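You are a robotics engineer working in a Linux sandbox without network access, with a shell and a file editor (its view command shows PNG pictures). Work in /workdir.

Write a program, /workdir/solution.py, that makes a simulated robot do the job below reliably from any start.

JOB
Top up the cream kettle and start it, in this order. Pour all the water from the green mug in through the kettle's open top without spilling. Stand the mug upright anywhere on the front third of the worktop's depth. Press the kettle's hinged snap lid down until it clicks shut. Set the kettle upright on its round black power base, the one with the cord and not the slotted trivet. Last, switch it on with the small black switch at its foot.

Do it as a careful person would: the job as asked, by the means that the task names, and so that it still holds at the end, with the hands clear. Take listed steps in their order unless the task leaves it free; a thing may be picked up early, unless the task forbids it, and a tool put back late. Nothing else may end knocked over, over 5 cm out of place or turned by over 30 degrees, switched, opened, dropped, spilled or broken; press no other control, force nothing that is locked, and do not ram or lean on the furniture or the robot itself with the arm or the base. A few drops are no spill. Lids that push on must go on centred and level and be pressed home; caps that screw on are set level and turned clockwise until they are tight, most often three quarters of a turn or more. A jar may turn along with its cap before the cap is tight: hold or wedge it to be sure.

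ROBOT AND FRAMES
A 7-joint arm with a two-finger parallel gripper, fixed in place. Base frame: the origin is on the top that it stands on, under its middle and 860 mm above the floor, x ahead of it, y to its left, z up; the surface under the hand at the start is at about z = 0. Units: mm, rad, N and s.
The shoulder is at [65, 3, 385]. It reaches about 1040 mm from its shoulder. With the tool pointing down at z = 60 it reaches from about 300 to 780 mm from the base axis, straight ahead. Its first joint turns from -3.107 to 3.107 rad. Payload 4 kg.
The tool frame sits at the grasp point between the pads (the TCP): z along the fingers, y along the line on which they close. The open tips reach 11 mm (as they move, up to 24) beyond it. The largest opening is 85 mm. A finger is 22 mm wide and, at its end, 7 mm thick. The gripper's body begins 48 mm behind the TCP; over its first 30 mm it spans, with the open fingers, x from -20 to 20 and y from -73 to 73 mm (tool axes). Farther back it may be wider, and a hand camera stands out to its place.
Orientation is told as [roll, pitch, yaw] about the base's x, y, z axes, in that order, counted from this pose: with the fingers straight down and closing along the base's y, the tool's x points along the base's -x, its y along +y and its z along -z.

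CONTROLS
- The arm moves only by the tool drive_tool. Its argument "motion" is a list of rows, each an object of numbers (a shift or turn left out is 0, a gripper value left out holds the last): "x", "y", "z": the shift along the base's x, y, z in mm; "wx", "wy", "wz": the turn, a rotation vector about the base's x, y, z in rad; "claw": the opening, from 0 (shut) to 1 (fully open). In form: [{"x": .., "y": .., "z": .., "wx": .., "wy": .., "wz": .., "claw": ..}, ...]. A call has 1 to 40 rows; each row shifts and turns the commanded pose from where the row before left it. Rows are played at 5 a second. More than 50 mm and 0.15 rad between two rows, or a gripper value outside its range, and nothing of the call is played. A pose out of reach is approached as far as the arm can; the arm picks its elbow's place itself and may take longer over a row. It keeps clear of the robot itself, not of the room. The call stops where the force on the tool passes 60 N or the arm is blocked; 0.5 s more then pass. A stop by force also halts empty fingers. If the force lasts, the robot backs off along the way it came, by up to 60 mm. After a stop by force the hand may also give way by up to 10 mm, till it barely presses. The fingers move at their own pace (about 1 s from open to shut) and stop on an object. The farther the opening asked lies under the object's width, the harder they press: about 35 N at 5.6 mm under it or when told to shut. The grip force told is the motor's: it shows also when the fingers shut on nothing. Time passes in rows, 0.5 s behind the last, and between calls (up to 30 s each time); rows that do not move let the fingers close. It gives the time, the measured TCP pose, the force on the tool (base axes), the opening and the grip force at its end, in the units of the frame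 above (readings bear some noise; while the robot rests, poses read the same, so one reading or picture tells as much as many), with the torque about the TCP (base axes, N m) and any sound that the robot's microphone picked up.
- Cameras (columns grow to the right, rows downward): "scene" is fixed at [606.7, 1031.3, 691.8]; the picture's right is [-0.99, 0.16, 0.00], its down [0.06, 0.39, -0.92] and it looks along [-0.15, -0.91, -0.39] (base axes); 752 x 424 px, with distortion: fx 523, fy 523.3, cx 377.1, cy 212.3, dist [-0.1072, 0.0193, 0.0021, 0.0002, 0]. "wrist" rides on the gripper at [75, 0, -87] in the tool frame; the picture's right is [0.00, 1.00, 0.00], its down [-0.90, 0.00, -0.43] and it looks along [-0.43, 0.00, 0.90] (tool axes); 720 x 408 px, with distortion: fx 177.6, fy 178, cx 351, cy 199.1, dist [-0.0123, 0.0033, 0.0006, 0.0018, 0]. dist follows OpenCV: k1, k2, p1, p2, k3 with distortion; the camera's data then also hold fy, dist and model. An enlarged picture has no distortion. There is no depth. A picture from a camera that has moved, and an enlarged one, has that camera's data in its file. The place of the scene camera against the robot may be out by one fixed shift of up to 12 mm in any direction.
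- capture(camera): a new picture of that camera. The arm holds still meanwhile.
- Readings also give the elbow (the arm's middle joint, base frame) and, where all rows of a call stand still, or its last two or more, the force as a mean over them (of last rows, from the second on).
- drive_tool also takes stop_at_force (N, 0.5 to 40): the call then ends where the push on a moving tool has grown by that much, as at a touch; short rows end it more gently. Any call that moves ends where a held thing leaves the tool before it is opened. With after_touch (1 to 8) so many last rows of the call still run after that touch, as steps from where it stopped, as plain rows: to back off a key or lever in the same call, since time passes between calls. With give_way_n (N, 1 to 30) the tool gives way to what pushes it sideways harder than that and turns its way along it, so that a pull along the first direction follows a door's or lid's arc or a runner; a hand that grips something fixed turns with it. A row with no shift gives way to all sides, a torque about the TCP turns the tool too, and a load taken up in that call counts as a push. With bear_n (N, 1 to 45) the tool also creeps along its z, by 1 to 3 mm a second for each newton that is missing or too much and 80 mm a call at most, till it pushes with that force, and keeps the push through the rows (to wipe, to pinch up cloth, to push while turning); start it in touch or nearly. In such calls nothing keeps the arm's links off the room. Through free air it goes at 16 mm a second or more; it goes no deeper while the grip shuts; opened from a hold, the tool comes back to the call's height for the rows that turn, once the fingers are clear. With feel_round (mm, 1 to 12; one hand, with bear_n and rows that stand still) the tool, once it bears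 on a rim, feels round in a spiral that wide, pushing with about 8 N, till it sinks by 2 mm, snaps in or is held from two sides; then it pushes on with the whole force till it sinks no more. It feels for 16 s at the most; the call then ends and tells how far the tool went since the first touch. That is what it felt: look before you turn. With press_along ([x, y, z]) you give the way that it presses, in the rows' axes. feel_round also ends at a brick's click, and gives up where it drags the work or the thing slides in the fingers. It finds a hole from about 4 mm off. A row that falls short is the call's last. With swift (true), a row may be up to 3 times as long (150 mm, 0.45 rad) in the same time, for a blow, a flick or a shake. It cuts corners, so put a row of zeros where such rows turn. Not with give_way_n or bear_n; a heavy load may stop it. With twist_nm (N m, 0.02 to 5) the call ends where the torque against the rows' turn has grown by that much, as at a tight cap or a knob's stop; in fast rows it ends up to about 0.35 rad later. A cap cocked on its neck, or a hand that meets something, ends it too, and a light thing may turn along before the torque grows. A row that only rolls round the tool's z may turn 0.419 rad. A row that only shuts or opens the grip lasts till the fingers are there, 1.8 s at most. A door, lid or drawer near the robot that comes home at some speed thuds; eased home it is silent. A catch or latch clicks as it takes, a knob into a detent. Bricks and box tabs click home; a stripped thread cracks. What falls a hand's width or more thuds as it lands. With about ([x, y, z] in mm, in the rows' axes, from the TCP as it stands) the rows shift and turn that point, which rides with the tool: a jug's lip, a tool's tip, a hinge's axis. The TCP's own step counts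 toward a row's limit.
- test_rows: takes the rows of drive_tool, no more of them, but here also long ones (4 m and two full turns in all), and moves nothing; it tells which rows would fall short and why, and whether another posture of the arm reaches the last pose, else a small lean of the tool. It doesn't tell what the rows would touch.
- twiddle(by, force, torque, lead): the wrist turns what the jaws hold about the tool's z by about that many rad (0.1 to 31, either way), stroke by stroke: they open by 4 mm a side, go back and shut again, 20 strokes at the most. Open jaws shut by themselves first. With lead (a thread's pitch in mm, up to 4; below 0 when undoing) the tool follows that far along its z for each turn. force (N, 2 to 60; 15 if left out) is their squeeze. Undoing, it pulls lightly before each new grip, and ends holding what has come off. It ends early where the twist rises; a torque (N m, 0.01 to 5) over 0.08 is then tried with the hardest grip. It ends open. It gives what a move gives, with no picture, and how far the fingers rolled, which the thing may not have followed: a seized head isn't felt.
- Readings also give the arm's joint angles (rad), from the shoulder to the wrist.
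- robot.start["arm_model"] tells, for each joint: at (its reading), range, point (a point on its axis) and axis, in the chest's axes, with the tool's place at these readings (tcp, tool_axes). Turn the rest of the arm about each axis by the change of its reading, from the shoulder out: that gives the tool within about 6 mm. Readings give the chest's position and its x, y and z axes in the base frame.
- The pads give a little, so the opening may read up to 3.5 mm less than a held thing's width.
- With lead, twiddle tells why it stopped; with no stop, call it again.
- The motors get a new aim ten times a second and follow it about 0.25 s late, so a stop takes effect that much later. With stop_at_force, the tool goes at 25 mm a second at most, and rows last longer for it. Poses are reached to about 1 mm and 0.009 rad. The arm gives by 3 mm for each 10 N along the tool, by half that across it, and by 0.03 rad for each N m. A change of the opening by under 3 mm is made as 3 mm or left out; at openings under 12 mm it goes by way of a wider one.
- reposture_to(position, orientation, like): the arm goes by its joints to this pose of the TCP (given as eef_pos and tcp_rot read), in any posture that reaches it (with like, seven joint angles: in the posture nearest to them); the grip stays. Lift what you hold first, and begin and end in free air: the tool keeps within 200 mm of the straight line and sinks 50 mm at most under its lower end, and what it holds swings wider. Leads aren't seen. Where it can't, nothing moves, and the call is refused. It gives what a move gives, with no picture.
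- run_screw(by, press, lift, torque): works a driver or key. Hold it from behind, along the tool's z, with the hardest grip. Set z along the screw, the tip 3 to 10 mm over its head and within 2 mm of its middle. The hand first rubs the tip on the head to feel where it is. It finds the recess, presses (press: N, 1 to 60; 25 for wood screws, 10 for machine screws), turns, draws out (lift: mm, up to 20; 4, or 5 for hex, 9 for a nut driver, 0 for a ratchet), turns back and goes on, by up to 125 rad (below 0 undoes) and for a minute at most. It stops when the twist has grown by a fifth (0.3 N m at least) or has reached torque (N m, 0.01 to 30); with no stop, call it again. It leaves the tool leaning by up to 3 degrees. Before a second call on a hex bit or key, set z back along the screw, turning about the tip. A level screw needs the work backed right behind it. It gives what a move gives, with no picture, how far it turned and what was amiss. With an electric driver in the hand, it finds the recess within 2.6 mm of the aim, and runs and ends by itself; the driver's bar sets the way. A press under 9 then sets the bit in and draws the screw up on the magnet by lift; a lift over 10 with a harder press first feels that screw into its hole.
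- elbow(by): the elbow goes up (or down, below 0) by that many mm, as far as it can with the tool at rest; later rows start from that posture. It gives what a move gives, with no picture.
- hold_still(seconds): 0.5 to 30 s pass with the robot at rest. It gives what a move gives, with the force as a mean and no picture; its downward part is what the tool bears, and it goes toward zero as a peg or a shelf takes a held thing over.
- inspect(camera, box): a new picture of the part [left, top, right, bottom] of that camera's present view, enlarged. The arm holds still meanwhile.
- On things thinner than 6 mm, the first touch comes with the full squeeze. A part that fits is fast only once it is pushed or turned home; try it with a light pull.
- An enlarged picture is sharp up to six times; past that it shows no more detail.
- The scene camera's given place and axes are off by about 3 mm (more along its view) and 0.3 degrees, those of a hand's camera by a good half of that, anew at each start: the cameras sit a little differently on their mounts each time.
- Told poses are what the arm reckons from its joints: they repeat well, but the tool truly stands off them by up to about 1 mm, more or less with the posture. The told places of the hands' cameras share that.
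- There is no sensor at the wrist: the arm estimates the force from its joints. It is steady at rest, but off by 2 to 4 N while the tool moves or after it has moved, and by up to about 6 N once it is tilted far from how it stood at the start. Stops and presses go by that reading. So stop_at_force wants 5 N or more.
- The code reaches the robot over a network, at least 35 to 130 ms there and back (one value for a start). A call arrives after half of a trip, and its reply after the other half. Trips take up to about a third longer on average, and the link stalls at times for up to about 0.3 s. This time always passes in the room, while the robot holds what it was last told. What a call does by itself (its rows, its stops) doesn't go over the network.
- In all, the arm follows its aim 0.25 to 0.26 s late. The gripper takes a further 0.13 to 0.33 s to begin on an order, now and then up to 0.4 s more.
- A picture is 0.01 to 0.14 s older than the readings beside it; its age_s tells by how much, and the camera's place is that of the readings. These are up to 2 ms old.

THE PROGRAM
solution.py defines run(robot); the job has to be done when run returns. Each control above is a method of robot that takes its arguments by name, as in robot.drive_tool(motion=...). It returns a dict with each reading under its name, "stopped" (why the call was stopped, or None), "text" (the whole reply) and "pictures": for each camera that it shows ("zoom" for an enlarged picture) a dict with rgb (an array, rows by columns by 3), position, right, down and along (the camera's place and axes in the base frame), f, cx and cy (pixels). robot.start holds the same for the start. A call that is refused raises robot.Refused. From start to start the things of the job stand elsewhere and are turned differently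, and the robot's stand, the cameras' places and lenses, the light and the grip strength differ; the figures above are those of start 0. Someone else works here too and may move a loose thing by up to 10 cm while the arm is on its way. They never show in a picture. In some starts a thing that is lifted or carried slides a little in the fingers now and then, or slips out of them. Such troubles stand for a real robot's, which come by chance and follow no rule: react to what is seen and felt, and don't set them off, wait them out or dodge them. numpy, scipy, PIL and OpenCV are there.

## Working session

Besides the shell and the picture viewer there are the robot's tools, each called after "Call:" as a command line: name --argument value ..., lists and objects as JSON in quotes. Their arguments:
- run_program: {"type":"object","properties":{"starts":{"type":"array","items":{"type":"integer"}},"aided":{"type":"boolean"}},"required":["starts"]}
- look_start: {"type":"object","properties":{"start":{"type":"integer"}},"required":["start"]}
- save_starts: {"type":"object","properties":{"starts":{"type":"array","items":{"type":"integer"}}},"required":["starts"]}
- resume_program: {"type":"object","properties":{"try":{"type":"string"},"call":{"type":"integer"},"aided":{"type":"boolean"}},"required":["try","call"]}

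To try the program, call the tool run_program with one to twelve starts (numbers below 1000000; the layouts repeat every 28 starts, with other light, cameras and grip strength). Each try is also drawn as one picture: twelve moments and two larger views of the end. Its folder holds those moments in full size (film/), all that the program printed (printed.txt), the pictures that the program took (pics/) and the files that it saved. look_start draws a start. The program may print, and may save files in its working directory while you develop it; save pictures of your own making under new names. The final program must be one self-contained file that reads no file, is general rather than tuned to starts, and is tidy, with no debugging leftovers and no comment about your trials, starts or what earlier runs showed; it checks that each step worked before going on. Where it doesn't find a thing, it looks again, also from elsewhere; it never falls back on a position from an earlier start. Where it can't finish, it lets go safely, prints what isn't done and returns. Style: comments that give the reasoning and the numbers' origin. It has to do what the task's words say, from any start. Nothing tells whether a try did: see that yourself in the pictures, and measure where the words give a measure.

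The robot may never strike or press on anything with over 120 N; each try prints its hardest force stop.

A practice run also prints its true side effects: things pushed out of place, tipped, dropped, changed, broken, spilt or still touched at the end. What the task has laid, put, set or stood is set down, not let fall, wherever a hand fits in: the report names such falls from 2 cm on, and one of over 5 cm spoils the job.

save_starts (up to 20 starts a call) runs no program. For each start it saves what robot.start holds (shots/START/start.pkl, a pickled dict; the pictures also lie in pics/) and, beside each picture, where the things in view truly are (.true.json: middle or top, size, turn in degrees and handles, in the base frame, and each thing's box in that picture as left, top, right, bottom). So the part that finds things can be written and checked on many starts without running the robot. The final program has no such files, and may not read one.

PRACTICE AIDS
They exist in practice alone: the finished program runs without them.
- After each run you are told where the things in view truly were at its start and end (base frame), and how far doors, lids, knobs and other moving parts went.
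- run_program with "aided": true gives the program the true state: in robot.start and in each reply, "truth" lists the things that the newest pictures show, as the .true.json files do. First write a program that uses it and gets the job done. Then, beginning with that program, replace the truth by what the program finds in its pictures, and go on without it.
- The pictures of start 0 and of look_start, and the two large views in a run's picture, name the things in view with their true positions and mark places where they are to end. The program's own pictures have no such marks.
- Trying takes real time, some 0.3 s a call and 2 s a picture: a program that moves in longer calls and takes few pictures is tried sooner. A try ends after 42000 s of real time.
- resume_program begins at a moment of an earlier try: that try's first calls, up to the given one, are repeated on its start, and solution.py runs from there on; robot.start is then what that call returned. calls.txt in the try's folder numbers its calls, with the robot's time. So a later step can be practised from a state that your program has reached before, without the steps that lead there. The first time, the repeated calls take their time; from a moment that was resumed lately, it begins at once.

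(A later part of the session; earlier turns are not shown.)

```bash
cd /workdir && cat src/h_job.py
```

```text
# ---------------------------------------------------------------- the job

TRIES = 6  # for each step
SLID = (12.0, 10 * DEG)  # a thing that moves more than this in the fingers is gripped anew
MOVED = (10.0, 10 * DEG)  # a thing that is farther than this from its place needs a new plan
# The weaker the fingers' squeeze (N), the more aslant the kettle's 1.7 N m wedge its handle.
SQUEEZES, WEDGES = [18, 22, 34, 42], np.array([34, 28, 15, 8]) * DEG


def differ(a, b, limits):
    return any(np.linalg.norm(gap) > limit for gap, limit in zip(gap_between(a, b), limits))


class Job:
    def __init__(self, robot):
        self.hand, self.world = Hand(robot), World()
        self.arm, self.eyes = self.hand.arm, Eyes(robot, self.hand)
        self.held = None  # the name of what is in the hand
        self.grip = self.hold = None  # the tool's pose in that thing's frame: as taken, and now
        self.wedge = None  # the angle of the kettle's handle between the pads, while it is lifted
        self.strength = SQUEEZES[0]  # the fingers' squeeze, as felt on the last thing
        self.trail = None  # the path by which the hand came near to a thing

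    # ------------------------------------------------------------ looking

    def look(self, *needed):
        """Measures the things named and the hold anew, and notes if another thing has moved."""
        world = self.world
        self.eyes.look()
        if self.held:
            thing = self.eyes.in_hand(self.held, self.in_air())
            if thing is None:
                raise Trouble(f"the {self.held} is not seen in the hand")
            self.hold = inverse(thing) @ self.hand.tool
        for name in ("mug", "kettle", "base"):
            if name == self.held or getattr(world, name) is None and name not in needed:
                continue
            found = self.eyes.find(name, world)
            if found is None and name in needed:
                raise Trouble(f"the {name} is not seen standing anywhere")
            if found is not None and (name in needed or differ(found, getattr(world, name), MOVED)):
                setattr(world, name, found)
        if "kettle" in needed and world.lid > 0:
            world.lid = self.eyes.lid(world)

    def view(self, points, steep):
        self.go(self.plan(view_ways(points, steep), "look"), FULL_OPENING)

    def survey(self):
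        """From above the front third, finds the worktop's corner, the mug and the kettle."""
        world = self.world
        if world.room is None:
            world.room = self.eyes.room(None)
        self.view(carried(world.room, choices([-600, -400, -200, 0], [-DEPTH / 3, 0], [0, 150]).T), 0.6)
        self.eyes.look()
        world.room = self.eyes.room(world.room)
        self.look("mug", "kettle")

    def find_base(self):
        """From above the back of the worktop, then from right above the base."""
        world = self.world
        if world.base is None:
            self.view(carried(world.room, choices([-550, -300, -50], [-700, -400], [0]).T), 0.6)
            self.look("base")
        self.view(ring(190, 0, 12, place_of(world.base)), 3)
        self.look("base")
        world.tall = self.eyes.tall(world)

    # ------------------------------------------------------------ moving

    def plan(self, ways, what, from_here=False):
        plan = best_way(self.arm, self.world, ways, self.hand.q if from_here else None, self.hand.q)
        if plan is None:
            raise Trouble(f"there is no clear way to {what}")
        return plan

    def go(self, plan, opening):
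        self.hand.travel(self.world, plan.posture, plan.paths[0][0])
        if abs(self.hand.width - opening) > 3:
            self.hand.open_to(opening)

    def come_to(self, name, plan, opening):
        """To the start of a plan. Gives its paths, mended for where the thing is now seen."""
        planned = getattr(self.world, name)
        self.go(plan, opening)
        self.look(name)
        seen = getattr(self.world, name)
        if differ(planned, seen, MOVED):
            raise Trouble(f"the {name} has been moved")
        return [seen @ inverse(planned) @ path for path in plan.paths]

    def retreat(self):
        """Back along the trail, from the point of it where the hand is."""
        trail, self.trail = self.trail, None
        if trail is not None:
            shift, turn = (np.linalg.norm(v, axis=-1) for v in gap_between(trail, self.hand.tool))
            self.hand.move(trail[max(np.argmin(shift + 200 * turn) - 1, 0)::-1], 100)

    def in_air(self):
        """The pose of what is held."""
        if self.wedge is not None:
            # What the bar prises open beyond the hand's roll, the kettle tips forward by.
            wedge = wedge_at(self.hand.width)
            self.hold = about(place_of(self.hold), (wedge - self.wedge) * EY) @ self.hold
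            self.wedge = wedge
        return self.hand.tool @ inverse(self.hold)

    def grasp(self, name, paths):
        hand = self.hand
        self.trail = np.concatenate(paths[:2])
        hand.move(paths[0])
        hand.move(paths[1], stop_at_force=12)
        hand.open_to(0)
        if abs(hand.width - GRIP_WIDTH[name]) > 6:
            hand.open_to(OPENING[name])
            raise Trouble(f"the fingers did not close on the {name}")
        self.grip = self.hold = inverse(getattr(self.world, name)) @ hand.tool
        self.held, self.trail, self.strength = name, None, hand.squeeze

    def carry(self, place, yaw, *pace):
        """The held thing to an upright pose."""
        self.in_air()
        self.hand.move(upright(place, yaw) @ self.hold, *pace)

    def check_hold(self):
        if self.hand.width < GRIP_WIDTH[self.held] - 8:
            raise Trouble(f"the {self.held} has slipped out")
        self.look()
        if self.held == "mug" and differ(self.grip, self.hold, SLID):
            raise Trouble("the mug has slid in the fingers")

    def set_down(self, z):
        """Straight down till what is below takes the weight. At 8 mm a second the stop's lag
        of a quarter second adds 2 mm, which the arm's give turns into some 10 N."""
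        thing = self.in_air()
        goal = upright(place_of(thing), yaw_of(thing))
        for height, speed in ((z + 10, 25), (z - 20, 8)):
            if height < thing[2, 3] and not self.hand.glide(
                    at_height(goal, height) @ self.hold, speed, stop_at_force=7):
                return
        raise Trouble(f"the {self.held} met nothing to stand on")

    def let_go(self, z):
        """The kettle's handle may have slid or tipped in the fingers, so they first go back
        to their place on it; else the inner one could hook its bend."""
        name, hand, thing = self.held, self.hand, self.in_air()
        thing = at_height(upright(place_of(thing), yaw_of(thing)), z)
        setattr(self.world, name, thing)
        hand.open_to(min(max(OPENING[name], hand.width + 14), FULL_OPENING))
        if self.wedge is not None:
            hand.glide(thing @ self.grip, 25, 0.3)
            hand.open_to(OPENING[name])
        self.held = self.wedge = None
        self.trail = chain(backed(hand.tool, STAND_OFF), hand.tool, steps=6)[0]
        hand.move(self.trail[0], stop_at_force=10)
        self.trail = None

    def put_down(self, here):
        name = self.held
        grip = self.hold if self.wedge is None else self.grip
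        paths = self.plan(down_ways(self.world, name, self.in_air(), grip, self.hold, here),
                          f"put the {name} down", True).paths
        self.hand.move(np.concatenate(paths[:3]), 100, 0.4)
        self.set_down(0)
        self.let_go(0)

    def shift(self, name, goal, plan):
        paths = self.come_to(name, plan, OPENING[name])
        self.grasp(name, paths)
        if name == "mug":
            self.hand.move(raised(self.hand.tool, HOVER), 40)
            self.check_hold()
            self.hand.move(paths[2], 80)
            self.set_down(0)
        else:
            # With its handle raised a little, the kettle rides on the far edge of its foot
            # and can't be pulled over.
            self.hand.move(raised(np.concatenate([self.hand.tool[None], paths[2]]), 6), 50, 0.3)
            self.hand.move(paths[2][-1], 15)
        self.let_go(0)
        self.look(name)

    def make_ready(self, name, ways_in, limit):
        """Gives a plan for a step; where none is good, first stands the thing elsewhere."""
        world, arm = self.world, self.arm
        plan = best_way(arm, world, ways_in(world), near=self.hand.q, patience=8)
        if plan and plan.cost < limit:
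            return plan
        for rank, goal in enumerate(goals(world, name)):
            if plan and plan.cost < limit + 0.1 * rank:
                return plan
            shift = best_way(arm, world, shift_ways(world, name, goal), near=self.hand.q, patience=3)
            then = world.but(**{name: goal})
            step = shift and best_way(arm, then, ways_in(then), patience=6)
            if step and step.cost < limit + 0.1 * rank:
                self.shift(name, goal, shift)
                return self.plan(ways_in(world), f"take the {name}")
        if plan is None:
            raise Trouble(f"there is no clear way to take the {name}")
        return plan

    def press(self, paths, forces):
        """Presses with growing force till a click comes. The arm gives by up to 5 mm for each
        10 N, so it aims that much deeper; the last push is a plain one, of some 50 N."""
        hand = self.hand
        self.trail = np.concatenate(paths[:2])
        hand.move(self.trail, 80)
        for force in forces + [None]:
            hand.glide(raised(paths[2], -25), 8, **({"stop_at_force": force} if force else {}))
            hand.glide(paths[1], 40)  # this only unloads the arm, where no stop has done so
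            hand.move(paths[1], 40)
            if hand.clicks:
                break
        self.retreat()

    def free_hand(self):
        """Draws back from where it went wrong, and puts down what is held."""
        self.retreat()
        if self.held and self.hand.width > GRIP_WIDTH[self.held] - 8:
            with suppress(Trouble):
                self.look()
            self.put_down(here=True)
        elif self.held:
            self.held = self.wedge = None
            self.hand.move(raised(backed(self.hand.tool, STAND_OFF), 20), 50)

    # ------------------------------------------------------------ the steps

    def pour(self):
        world, hand = self.world, self.hand
        if world.lid < LID_OPEN / 2:
            raise Trouble("the lid is not open")
        plan = self.make_ready("mug", lambda w: pour_ways(w, w.mug), 1.9)
        paths = self.come_to("mug", plan, FULL_OPENING)
        self.grasp("mug", paths)
        hand.move(paths[2][0], 40)
        hand.move(paths[2][1:], 120)
        self.check_hold()
        for _ in range(TRIES):
            kettle, hold = world.kettle, self.hold
            over, tilt = self.plan(pour_ways(world, self.in_air(), hold), "pour", True).paths
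            hand.move(over, 120, 0.4)
            self.check_hold()
            if not (differ(kettle, world.kettle, MOVED) or differ(hold, self.hold, (5, 5 * DEG))):
                break
        else:
            raise Trouble("the kettle does not stay in its place")
        # No water comes up to 45 degrees, so there is time for a last look.
        self.trail, wet = tilt, 3 + np.searchsorted(POUR_TILT, 45 * DEG)
        hand.move(tilt[:wet], 100, 20 * DEG)
        self.check_hold()
        if differ(kettle, world.kettle, MOVED):
            raise Trouble("the kettle has been moved")
        hand.move(tilt[wet:], 100, 20 * DEG)
        hand.wait(2.5)
        self.look()
        if tilt_of(self.in_air()) < 102 * DEG:
            raise Trouble("the mug was not tipped far enough to be empty")

    def stand_mug(self):
        self.retreat()
        if self.held:
            self.look()
            self.put_down(here=False)
        self.look("mug")
        if abs(place_of(inverse(self.world.room) @ self.world.mug)[1] + DEPTH / 6) > DEPTH / 6 - MUG_RADIUS:
            for goal in goals(self.world, "mug"):
                plan = best_way(self.arm, self.world, shift_ways(self.world, "mug", goal), patience=3)
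                if plan:
                    self.shift("mug", goal, plan)
                    return self.stand_mug()
            raise Trouble("the mug can't be brought to the front third")

    def shut_lid(self):
        world, hand = self.world, self.hand
        if world.lid > LID_OPEN / 2 and not hand.clicks:
            paths = self.come_to("kettle", self.plan(lid_ways(world), "push the lid over"), 0)
            self.trail = np.concatenate(paths[:2])
            hand.move(self.trail, 80)
            hand.move(paths[2], stop_at_force=10)
            self.trail = None
            hand.move(raised(backed(hand.tool, 40), 20))
            self.look("kettle")
            if world.lid > LID_OPEN / 2:
                raise Trouble("the lid did not fall")
        if not hand.clicks:
            self.press(self.come_to("kettle", self.plan(lid_ways(world), "press the lid"), 0), [18, 38])
        if not hand.clicks:
            raise Trouble("the lid did not click")
        world.lid = 0

    def seat_kettle(self):
        world, hand = self.world, self.hand
        if world.base is None or np.linalg.norm(place_of(world.kettle) - place_of(world.base)) > 150:
            self.find_base()
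        elif self.seated():
            return
        yaw_costs = base_yaw_costs(self.arm, world)
        wedge = np.interp(self.strength, SQUEEZES, WEDGES)
        holds = wedged(WRENCH_GRIPS, wedge)
        plan = self.make_ready("kettle", lambda w: kettle_ways(w, yaw_costs, w.kettle, WRENCH_GRIPS, holds), 1.4)
        paths = self.come_to("kettle", plan, OPENING["kettle"])
        self.grasp("kettle", paths)
        # The handle comes up first; then the roll lifts the far edge of the foot.
        self.hold, self.wedge = wedged(self.grip, wedge), wedge
        hand.move(np.array([raised(hand.tool, 12), raised(world.kettle, 16) @ self.hold]), 20, 0.3)
        hand.move(paths[2], 80)
        self.check_hold()
        over = self.plan(kettle_ways(world, yaw_costs, self.in_air(), self.grip[None], self.hold[None], True),
                         "reach the base", True).paths[0]
        yaw = yaw_of(over[-1] @ inverse(self.hold))
        hand.move(over, 100, 0.35)
        for z in (BASE_SEAT + 2 * HOVER, BASE_SEAT + HOVER):
            self.check_hold()
            self.carry(place_of(world.base) + z * UP, yaw, 50, 0.2)
        self.set_down(BASE_SEAT)
        self.let_go(BASE_SEAT)
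        self.look("kettle")
        if not self.seated():
            raise Trouble("the kettle does not sit on its base")

    def seated(self):
        return np.linalg.norm(place_of(self.world.kettle) - place_of(self.world.base) - BASE_SEAT * UP) < 8

    def switch_on(self):
        world, hand = self.world, self.hand
        if not hand.clicks:
            self.press(self.come_to("kettle", self.plan(switch_ways(world), "press the switch"), 0), [12, 25, 38])
        if not hand.clicks:
            raise Trouble("the switch did not click")


def run(robot):
    job = Job(robot)
    steps = [("find the things", job.survey), ("pour the water", job.pour), ("stand the mug", job.stand_mug),
             ("shut the lid", job.shut_lid), ("set the kettle on its base", job.seat_kettle),
             ("switch it on", job.switch_on)]
    for done, (what, step) in enumerate(steps):
        job.hand.clicks = 0
        for attempt in range(TRIES):
            try:
                if attempt:
                    job.free_hand()
                    job.survey()
                step()
                break
            except (Trouble, robot.Refused) as trouble:
                print(f"Trying to {what}: {trouble}.")
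        else:
            with suppress(Trouble, robot.Refused):
                job.free_hand()
            print("Not done:", "; ".join(what for what, _ in steps[done:]))
            return
    print("Done.")
```

```bash
cd /workdir && cat src/c_arm.py src/e_hand.py src/f_models.py
```

```text
# ---------------------------------------------------------------- the arm and its plans

# The weights (N) of upper arm, forearm and hand in an arm of this build, how many joints bear
# each, and what the motors hold (N mm) by this reckoning. Beyond that the arm sinks.
LINK_WEIGHTS, BORNE_BY = [23.0, 16.0, 21.0], np.array([3, 5, 7, 7])
STRENGTH = np.array([36.0] * 4 + [8.3] * 3) * 1000


class Arm:
    """Kinematics from the arm's own model, for stacks of joint angles."""

    def __init__(self, start):
        model = start["arm_model"]
        chest = pose(start["chest position"], np.array(start["chest axes"]).T)
        self.at, self.limits = np.array(model["at"]), np.array(model["range"])
        self.points = carried(chest, np.array(model["point"]))
        self.axes = unit(np.array(model["axis"]) @ chest[:3, :3].T)
        x, _, z = np.array(model["tool_axes"])
        self.tool = chest @ aimed(model["tcp"], z, x)
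        self.shoulder = self.points[1]
        elbow, wrist = self.points[3], self.points[5]
        self.reach = np.linalg.norm(elbow - self.shoulder) + np.linalg.norm(wrist - elbow)
        self.wrist = carried(inverse(self.tool), wrist[None])

    def forward(self, q):
        """The tool's pose, and a point on each joint's axis with that axis."""
        turns = turned(times(q - self.at, self.axes))
        r, shift, points, axes = np.eye(3), np.zeros(q.shape[:-1] + (3,)), [], []
        for i in range(7):
            points.append(r @ self.points[i] + shift)
            r = r @ turns[..., i, :, :]
            axes.append(r @ self.axes[i])
            shift = points[-1] - r @ self.points[i]
        return pose(shift, r) @ self.tool, np.stack(points, -2), np.stack(axes, -2)

    def solve(self, q, goal, rounds):
        """Steps of least joint motion toward a pose, which is how the arm itself moves.
        Gives the angles and whether they reach the pose."""
        for i in range(rounds + 1):
            tool, points, axes = self.forward(q)
            shift, turn = gap_between(tool, goal)
            miss = np.concatenate([shift / 1000, turn], -1)
            if i == rounds:
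                return q, np.abs(miss).max(-1) < 0.002
            j = np.concatenate([np.cross(axes, place_of(tool)[..., None, :] - points) / 1000,
                                axes], -1)
            gram = np.swapaxes(j, -1, -2) @ j + 1e-5 * np.eye(6)
            step = (j @ np.linalg.solve(gram, miss[..., None]))[..., 0]
            step /= np.maximum(1, np.abs(step).max(-1, keepdims=True) / 0.5)
            q = np.clip(q + step, *self.limits.T)

    def postures(self, goals):
        """One posture for each goal, from a random elbow-up guess."""
        wrist = carried(goals, self.wrist)[:, 0] - self.shoulder
        swing = RANDOM.uniform(-1.45, 1.45, len(goals))
        q = np.array([0, 0.6, 0, 1.4, 0, 0.8, 0]) + RANDOM.uniform(-1, 1, (len(goals), 7)) * [
            0, 0.3, 0, 0.3, 2.0, 1.0, 2.6]
        q[:, 1] += 0.35 * swing ** 2
        q[:, 0], q[:, 2] = np.arctan2(wrist[:, 1], wrist[:, 0]) + 0.7 * swing, 1.2 * swing
        q, reached = self.solve(q, goals, 20)
        return q, reached & (q[:, 1] > -0.3)  # not those that reach over the back

    def spare_angle(self, q):
        return np.minimum(q - self.limits[:, 0], self.limits[:, 1] - q).min(-1)

    def in_reach(self, tools):
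        """A quick test by the wrist's distance; the folded elbow leaves it 245 mm out."""
        d = np.linalg.norm(carried(tools, self.wrist)[..., 0, :] - self.shoulder, axis=-1)
        return (d < self.reach - 8) & (d > 255)

    def strain(self, q, weight, centre):
        """The largest share of its strength that a motor needs for the arm and a load."""
        tool, points, axes = self.forward(q)
        shoulder, elbow, wrist = (points[..., i, :] for i in (1, 3, 5))
        lumps = (shoulder + 0.57 * (elbow - shoulder), elbow + 0.6 * (wrist - elbow),
                 wrist + 146 * tool[..., :3, 2], centre)
        torque = sum(times(w, np.arange(7) < joints) * np.cross(lump[..., None, :] - points, axes)[..., 2]
                     for lump, w, joints in zip(lumps, LINK_WEIGHTS + [weight], BORNE_BY))
        return (np.abs(torque) / STRENGTH).max(-1)

    def clearance(self, q, world):
        """How near the links come to the room, and the hand to the links."""
        tool, points, _ = self.forward(q)
        shoulder, elbow, wrist = (points[..., i, None, :] for i in (1, 3, 5))
        upper = shoulder + times(np.linspace(0, 1, 6), elbow - shoulder)
        fore = elbow + times(np.linspace(0.2, 1, 5), wrist - elbow)
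        # The links are 90 mm thick; the housings of their joints stand out sideways.
        radii = np.array([55, 58, 65, 70, 62, 55, 50, 52, 60])
        room = (world.distance(np.concatenate([upper[..., 2:, :], fore], -2)) - radii).min(-1)
        column = self.shoulder - times([0, 80, 160, 240], UP)
        own = np.concatenate([upper[..., 1:4, :], np.broadcast_to(column, q.shape[:-1] + (4, 3))], -2)
        hand = carried(tool, np.array([[0, 0, 0], [0, 0, -70], [40, 0, -125], [0, 0, -220.0]]))
        apart = np.linalg.norm(hand[..., None, :] - own[..., None, :, :], axis=-1).min((-1, -2))
        return np.minimum(room, apart - 130)


# A stretch of a plan: paths of the tool (ways, poses, 4, 4), the fingers' opening, the
# clearance that it needs, what the hand may touch, and what it carries as (its balls, its
# pose in the tool's frame for each way, what it may touch), and how much that weighs.
Leg = namedtuple("Leg", "path opening margin touch load weight", defaults=(15.0, (), None, 0.0))
Plan = namedtuple("Plan", "index paths posture cost")

ARM_MARGIN = 12.0
JOINT_MARGIN = 0.16  # nearer to a joint's end the arm leaves the path of least motion


def spare_room(arm, world, legs, strict=1.0):
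    """For each way, the least clearance that hand and load have beyond each leg's margin.
    The legs' ends come first, since most ways fail there."""
    spare = np.where(np.all([arm.in_reach(leg.path).all(1) for leg in legs], 0), np.inf, -1)
    for part, leg in product((np.s_[-1:], np.s_[:-1]), legs[::-1]):
        live = spare > 0
        path = leg.path[live, part]
        if not path.size:
            continue
        room = least_gap(lambda p: world.distance(p, leg.touch), path, hand_balls(leg.opening))
        if leg.load:
            parts, held, touch = leg.load
            path = path @ np.broadcast_to(held, (len(live), 4, 4))[live, None]
            room = np.minimum(room, least_gap(lambda p: world.distance(p, touch), path, parts))
        spare[live] = np.minimum(spare[live], room.min(-1) - strict * leg.margin)
    return spare


def arm_cost(arm, world, legs, ways, q, most_strain):
    """Follows these ways of the legs from the postures q. The cost grows as joints near their
    ends or their strength, as links near the room, and where joints must race; it is endless
    where a way can't be gone."""
    path = np.concatenate([leg.path for leg in legs], 1)[ways]
    cost = np.full(len(q), np.inf)
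    live, angles = np.arange(len(q)), q[:, None]
    for i in range(path.shape[1]):
        q, fine = arm.solve(angles[:, -1], path[live, i], 3)
        fine &= (arm.spare_angle(q) > JOINT_MARGIN) & (np.abs(q - angles[:, -1]).max(1) < 0.7)
        live, angles = live[fine], np.concatenate([angles, q[:, None]], 1)[fine]
        if not len(live):
            return cost
    joints = arm.spare_angle(angles).min(1)
    race = np.abs(np.diff(angles, axis=1)).max((1, 2))
    room = arm.clearance(angles[:, 1:], world).min(1)
    weight = np.concatenate([np.full(leg.path.shape[1], leg.weight) for leg in legs])
    loads = np.concatenate([leg.path @ leg.load[1][..., None, :, :] if leg.load else leg.path for leg in legs], 1)
    strain = arm.strain(angles[:, 1:], weight, place_of(loads[ways[live]] @ pose(60 * UP))).max(1)
    cost[live] = np.where((room > ARM_MARGIN) & (strain < most_strain), 0, np.inf) + (
        2 * np.maximum(0.45 - joints, 0) + np.maximum(50 - room, 0) / 60
        + 2 * np.maximum(race - 0.4, 0) + np.maximum((strain - 0.88) / 0.11, 0) ** 2)
    return cost


def best_way(arm, world, ways, posture=None, near=None, patience=16):
    """The cheapest way that hand and arm can go, or None. `ways` are their costs and a
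    function that gives the legs of some of them. The way begins in the given posture, or
    else in the one that suits it best, with a small preference for those near to `near`."""
    cost, legs_of = ways
    order = np.argsort(cost + RANDOM.uniform(0, 0.05, len(cost)))[:np.isfinite(cost).sum()]
    # Once the arm is on a way, half the margins will do, since things have been measured anew.
    best, strict, roomy = (None, 1, 10) if posture is None else (None, 0.5, 18)
    while patience and len(order) and not (best and best.cost < cost[order[0]] + 0.2):
        pool, total = order[:0], np.zeros(0)
        while len(order) and len(pool) < 24:
            batch, order = order[:60], order[60:]
            room = spare_room(arm, world, legs_of(batch), strict)
            pool = np.r_[pool, batch[room > 0]]
            total = np.r_[total, (cost[batch] + np.maximum(1 - room / roomy, 0) ** 2 * roomy / 25)[room > 0]]
        if not len(pool):
            break
        patience -= 1
        legs = legs_of(pool)
        if posture is None:
            tried = np.repeat(np.arange(len(pool)), max(8, 200 // len(pool)))
            q, fine = arm.postures(legs[0].path[tried, 0])
        else:
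            tried = np.arange(len(pool))
            q, fine = arm.solve(np.tile(posture, (len(pool), 1)), legs[0].path[:, 0], 6)
        tried, q = tried[fine], q[fine]
        total = total[tried] + arm_cost(arm, world, legs, tried, q, 1.04 - 0.04 * strict)
        if near is not None:
            total += 0.02 * np.abs(q - near).sum(1)
        if total.min(initial=np.inf) < (best.cost if best else np.inf):
            i = np.argmin(total)
            best = Plan(pool[tried[i]], [leg.path[tried[i]] for leg in legs], q[i], total[i])
    return best


def find_route(arm, world, start, goal, opening):
    """Postures from start to goal with straight, clear joint moves between them. The stops
    to choose from are retreats from both ends, postures with the hand in the free air ahead,
    and random ones between those. A move is only checked once the shortest route wants it."""
    hand, ends = hand_balls(opening), np.array([start, goal])

    def room(q):
        return np.minimum(arm.clearance(q, world), least_gap(world.distance, arm.forward(q)[0], hand))

    def clear(a, b):
        q = np.linspace(a, b, 2 + int(np.abs(a - b).sum() / 0.04))
        # 30 mm to spare, but near the route's ends, which may be closer to things.
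        need = (end_room[:, None] - 4 + 40 * np.abs(q - ends[:, None]).max(-1)).min(0)
        return (room(q) > np.minimum(need, 30)).all()

    end_room = room(ends)
    if clear(start, goal):
        return ends
    end, up, back = choices([0, 1], [0, 70, 150, 260, 380], [0, 60, 120])
    retreats = ends[end.astype(int)]
    retreats = arm.solve(retreats, raised(backed(arm.forward(retreats)[0], back), up), 8)[0]
    retreats = retreats[room(retreats) > end_room[end.astype(int)]]
    # With the upper arm upright, the first and third joints can unwind against each other.
    shoulders = [(start[0] + by, 0, start[2] + by) for by in (-0.9, 0, 0.9)]
    ahead = np.array([[*shoulder, 1.45, q[4], np.clip(q[5], -1.4, 1.4), q[6]]
                      for shoulder in shoulders + [(0, 0, 0), (-0.5, 0.3, 0), (0.5, 0.3, 0)]
                      for q in (start, ends.mean(0), goal)])
    for spread in (0.2, 0.4, 0.7, 1.0):
        a, b = (group[RANDOM.integers(0, len(group), 400)]
                for group in (np.vstack([ends, retreats]), np.vstack([ends, ahead])))
        stops = a + RANDOM.uniform(0, 1, (400, 1)) * (b - a)
        stops += RANDOM.normal(size=stops.shape) * RANDOM.uniform(0, spread, (400, 1))
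        stops = np.vstack([ahead, stops])
        fine = (arm.spare_angle(stops) > JOINT_MARGIN) & (room(stops) > 42)
        stops = np.vstack([ends, retreats, stops[fine][:80]])
        length = np.linalg.norm((stops[:, None] - stops) * [1, 1, 0.7, 0.8, 0.5, 0.6, 0.3], axis=-1)
        length = length ** 1.3 + 0.25
        passed = set()
        for _ in range(400):
            total, before = dijkstra(length, indices=0, return_predecessors=True)
            if np.isinf(total[1]):
                break
            route = [1]
            while route[0]:
                route.insert(0, before[route[0]])
            for i, j in zip(route, route[1:]):
                if (i, j) not in passed and not clear(stops[i], stops[j]):
                    length[i, j] = length[j, i] = np.inf
                    break
                passed.add((i, j))
            else:
                return stops[route]
    raise Trouble("there is no clear route for the arm")
# ---------------------------------------------------------------- the robot's controls

FINGERS_DOWN = np.diag([-1.0, 1, -1])  # the tool's axes at roll, pitch and yaw 0
ROW_TIME, MOST_ROWS = 0.2, 40


class Hand:
    """Moves in terms of poses, and keeps the latest readings."""

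    def __init__(self, robot):
        self.robot, self.arm, self.clicks = robot, Arm(robot.start), 0
        self.note(robot.start)

    def note(self, reply):
        turn = Rotation.from_euler("xyz", reply["tcp_rot"]).as_matrix()
        self.tool = pose(reply["eef_pos"], turn @ FINGERS_DOWN)
        self.q, self.width = np.array(reply["joint angles"]), reply["grip_width"]
        self.squeeze, self.stopped = reply["finger_force"], reply.get("stopped")
        self.clicks += str(reply.get("heard")).count("click")

    def wait(self, seconds=0.5):
        self.note(self.robot.hold_still(seconds=seconds))

    def open_to(self, width):
        self.note(self.robot.drive_tool(motion=[{"claw": width / FULL_OPENING}]))

    def glide(self, path, speed=150.0, swing=0.5, **options):
        """Along the poses, at no more than these mm and rad a second, easing in and out.
        Rows count from the measured pose, which makes up for the arm's sag under a load.
        Tells whether the end was reached."""
        path = np.concatenate([self.tool[None], np.reshape(path, (-1, 4, 4))])
        shift, turn = (np.linalg.norm(v, axis=-1) for v in gap_between(path[:-1], path[1:]))
        due = np.r_[0, np.cumsum(np.maximum(shift / speed, turn / swing) / ROW_TIME + 1e-6)]
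        calls = int(np.ceil(due[-1] / (MOST_ROWS - 3)))
        count = int(np.ceil(due[-1] / calls)) + 2
        ease = np.minimum(3, np.minimum(np.arange(count) + 1, count - np.arange(count)))
        for call in range(calls):
            at = np.interp((call + np.r_[0, np.cumsum(ease)] / ease.sum()) * due[-1] / calls,
                           due, np.arange(len(path)))
            before = np.minimum(at.astype(int), len(path) - 2)
            poses = part_way(path[before], path[before + 1], at - before)
            rows = np.concatenate(gap_between(poses[:-1], poses[1:]), 1).tolist()
            self.note(self.robot.drive_tool(
                motion=[dict(zip(("x", "y", "z", "wx", "wy", "wz"), row)) for row in rows], **options))
            if self.stopped:
                return False
        return True

    def move(self, path, *pace, **options):
        """A glide on which nothing should be met."""
        goal = np.reshape(path, (-1, 4, 4))[-1]
        if not self.glide(path, *pace, **options):
            raise Trouble(f"a move was stopped: {self.stopped}")
        if np.linalg.norm(place_of(goal) - place_of(self.tool)) > 12:
            raise Trouble("a move fell short")

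    def travel(self, world, posture, goal):
        """By the joints to a posture, in hops so short that the arm keeps to the route."""
        route = find_route(self.arm, world, self.q, posture, max(self.width, 0))
        for a, b in zip(route, route[1:]):
            for q in np.linspace(a, b, 2 + int(np.abs(b - a).max() / 0.6))[1:]:
                tool = self.arm.forward(q)[0]
                turn = Rotation.from_matrix(tool[:3, :3] @ FINGERS_DOWN).as_euler("xyz")
                self.note(self.robot.reposture_to(
                    position=place_of(tool).tolist(), orientation=turn.tolist(), like=q.tolist()))
                if self.stopped:
                    raise Trouble(f"the arm was stopped on its way: {self.stopped}")
        if np.linalg.norm(place_of(goal) - place_of(self.tool)) > 2:
            self.move(goal)
# ---------------------------------------------------------------- how the things look
# A mesh is a stack of four-cornered faces, each with the colour that it shows. Unlike the
# shapes above, which are rounded up, the meshes follow the outlines as closely as they can.

GREEN, CREAM, DARK, PALE, VAGUE, NOTHING = range(6)  # what is vague shines and has no sure edge
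Mesh = namedtuple("Mesh", "faces colours")


def joined(*meshes):
    return Mesh(*(np.concatenate(part) for part in zip(*meshes)))


def placed(frame, mesh):
    return Mesh(carried(frame, mesh.faces), mesh.colours)


def skin(rings, colour):
    """Faces between rings of points, cut so short that nearer ones can be drawn over farther."""
    rings = np.concatenate([np.linspace(a, b, 1 + int(np.linalg.norm(a - b, axis=1).max() / 18), False)
                            for a, b in zip(rings, rings[1:])] + [rings[-1][None]])
    beside = np.roll(rings, -1, 1)
    faces = np.stack([rings[:-1], beside[:-1], beside[1:], rings[1:]], 2).reshape(-1, 4, 3)
    return Mesh(faces, np.full(len(faces), colour))


def lathe(profile, colour, count=36, middle=(0, 0, 0)):
    """A round shape from its (radius, height) pairs, told from the outside's bottom up."""
    return skin([ring(radius, z, count, middle) for radius, z in profile], colour)


def tube(line, thick, wide, colour):
    """A bar along a line in the x-z plane, with half its thickness and half its width."""
    frames = aimed(line, np.gradient(line, axis=0), EY)
    return skin(carried(frames, ring(1, 0, 12) * [wide, thick, 0]), colour)


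def block(low, high, colour):
    outline = np.array([[0, 0, 0], [1, 0, 0], [1, 1, 0], [0, 1, 0.0]])
    shut = outline * [0, 1, 0] + 0.5 * EX
    return skin(low + np.array([shut, outline, outline + UP, shut + UP]) * np.subtract(high, low), colour)


@cache
def kettle_mesh(lid):
    cover = lathe([(0, 192), (52, 192), (52, 197), (59, 197), (59, 200.5), (40, 204.5), (0, 208)], DARK)
    cover.faces[..., 0] = np.maximum(cover.faces[..., 0], -42)
    knob = lathe([(5.5, 207), (5.5, 217), (12, 219), (12, 224.5), (8, 226.5), (0, 226.5)], DARK, 12, KNOB * EX)
    switch = joined(block([98, -12.7, 18], [126, 12.7, 24], DARK), block([76, -4, 19], [100, 4, 24], DARK))
    return joined(lathe([(0, 0), (79, 0), (77, 15)], DARK),  # foot
                  lathe([(77.5, 15), (60, 194)], CREAM),  # body
                  lathe([(59.7, 194), (59.7, 195.7), (56.7, 195.7)], PALE),  # steel rim
                  lathe([(56.7, 195.7), (60, 110), (0, 110)], DARK),  # inside
                  lathe([(12, 160), (26, 197), (0, 197)], VAGUE, 12, -53 * EX),  # steel spout
                  block([57.7, -13.4, 197], [63.7, 13.4, 203], DARK),  # hinge
                  tube(KETTLE_HANDLE, 11.2, 11.4, DARK), placed(switch_frame(), switch),
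                  placed(lid_frame(lid), joined(cover, knob)))


MUG_MESH = joined(lathe([(0, 0), (36.5, 0), (37.2, 6), (40.5, 94), (37.5, 95.4)], GREEN),
                  lathe([(37.5, 95.4), (35.3, 94), (35.3, 9)], PALE),
                  lathe([(35.3, 9), (0, 9)], DARK), tube(MUG_HANDLE, 5.1, 7.1, GREEN))
BASE_MESH = lathe([(90.5, 0), (90.5, 20), (85.6, 23.5), (80, BASE_SEAT), (0, BASE_SEAT)], DARK)


def mesh_of(name, lid):
    return {"mug": MUG_MESH, "base": BASE_MESH}.get(name) or kettle_mesh(lid)
```

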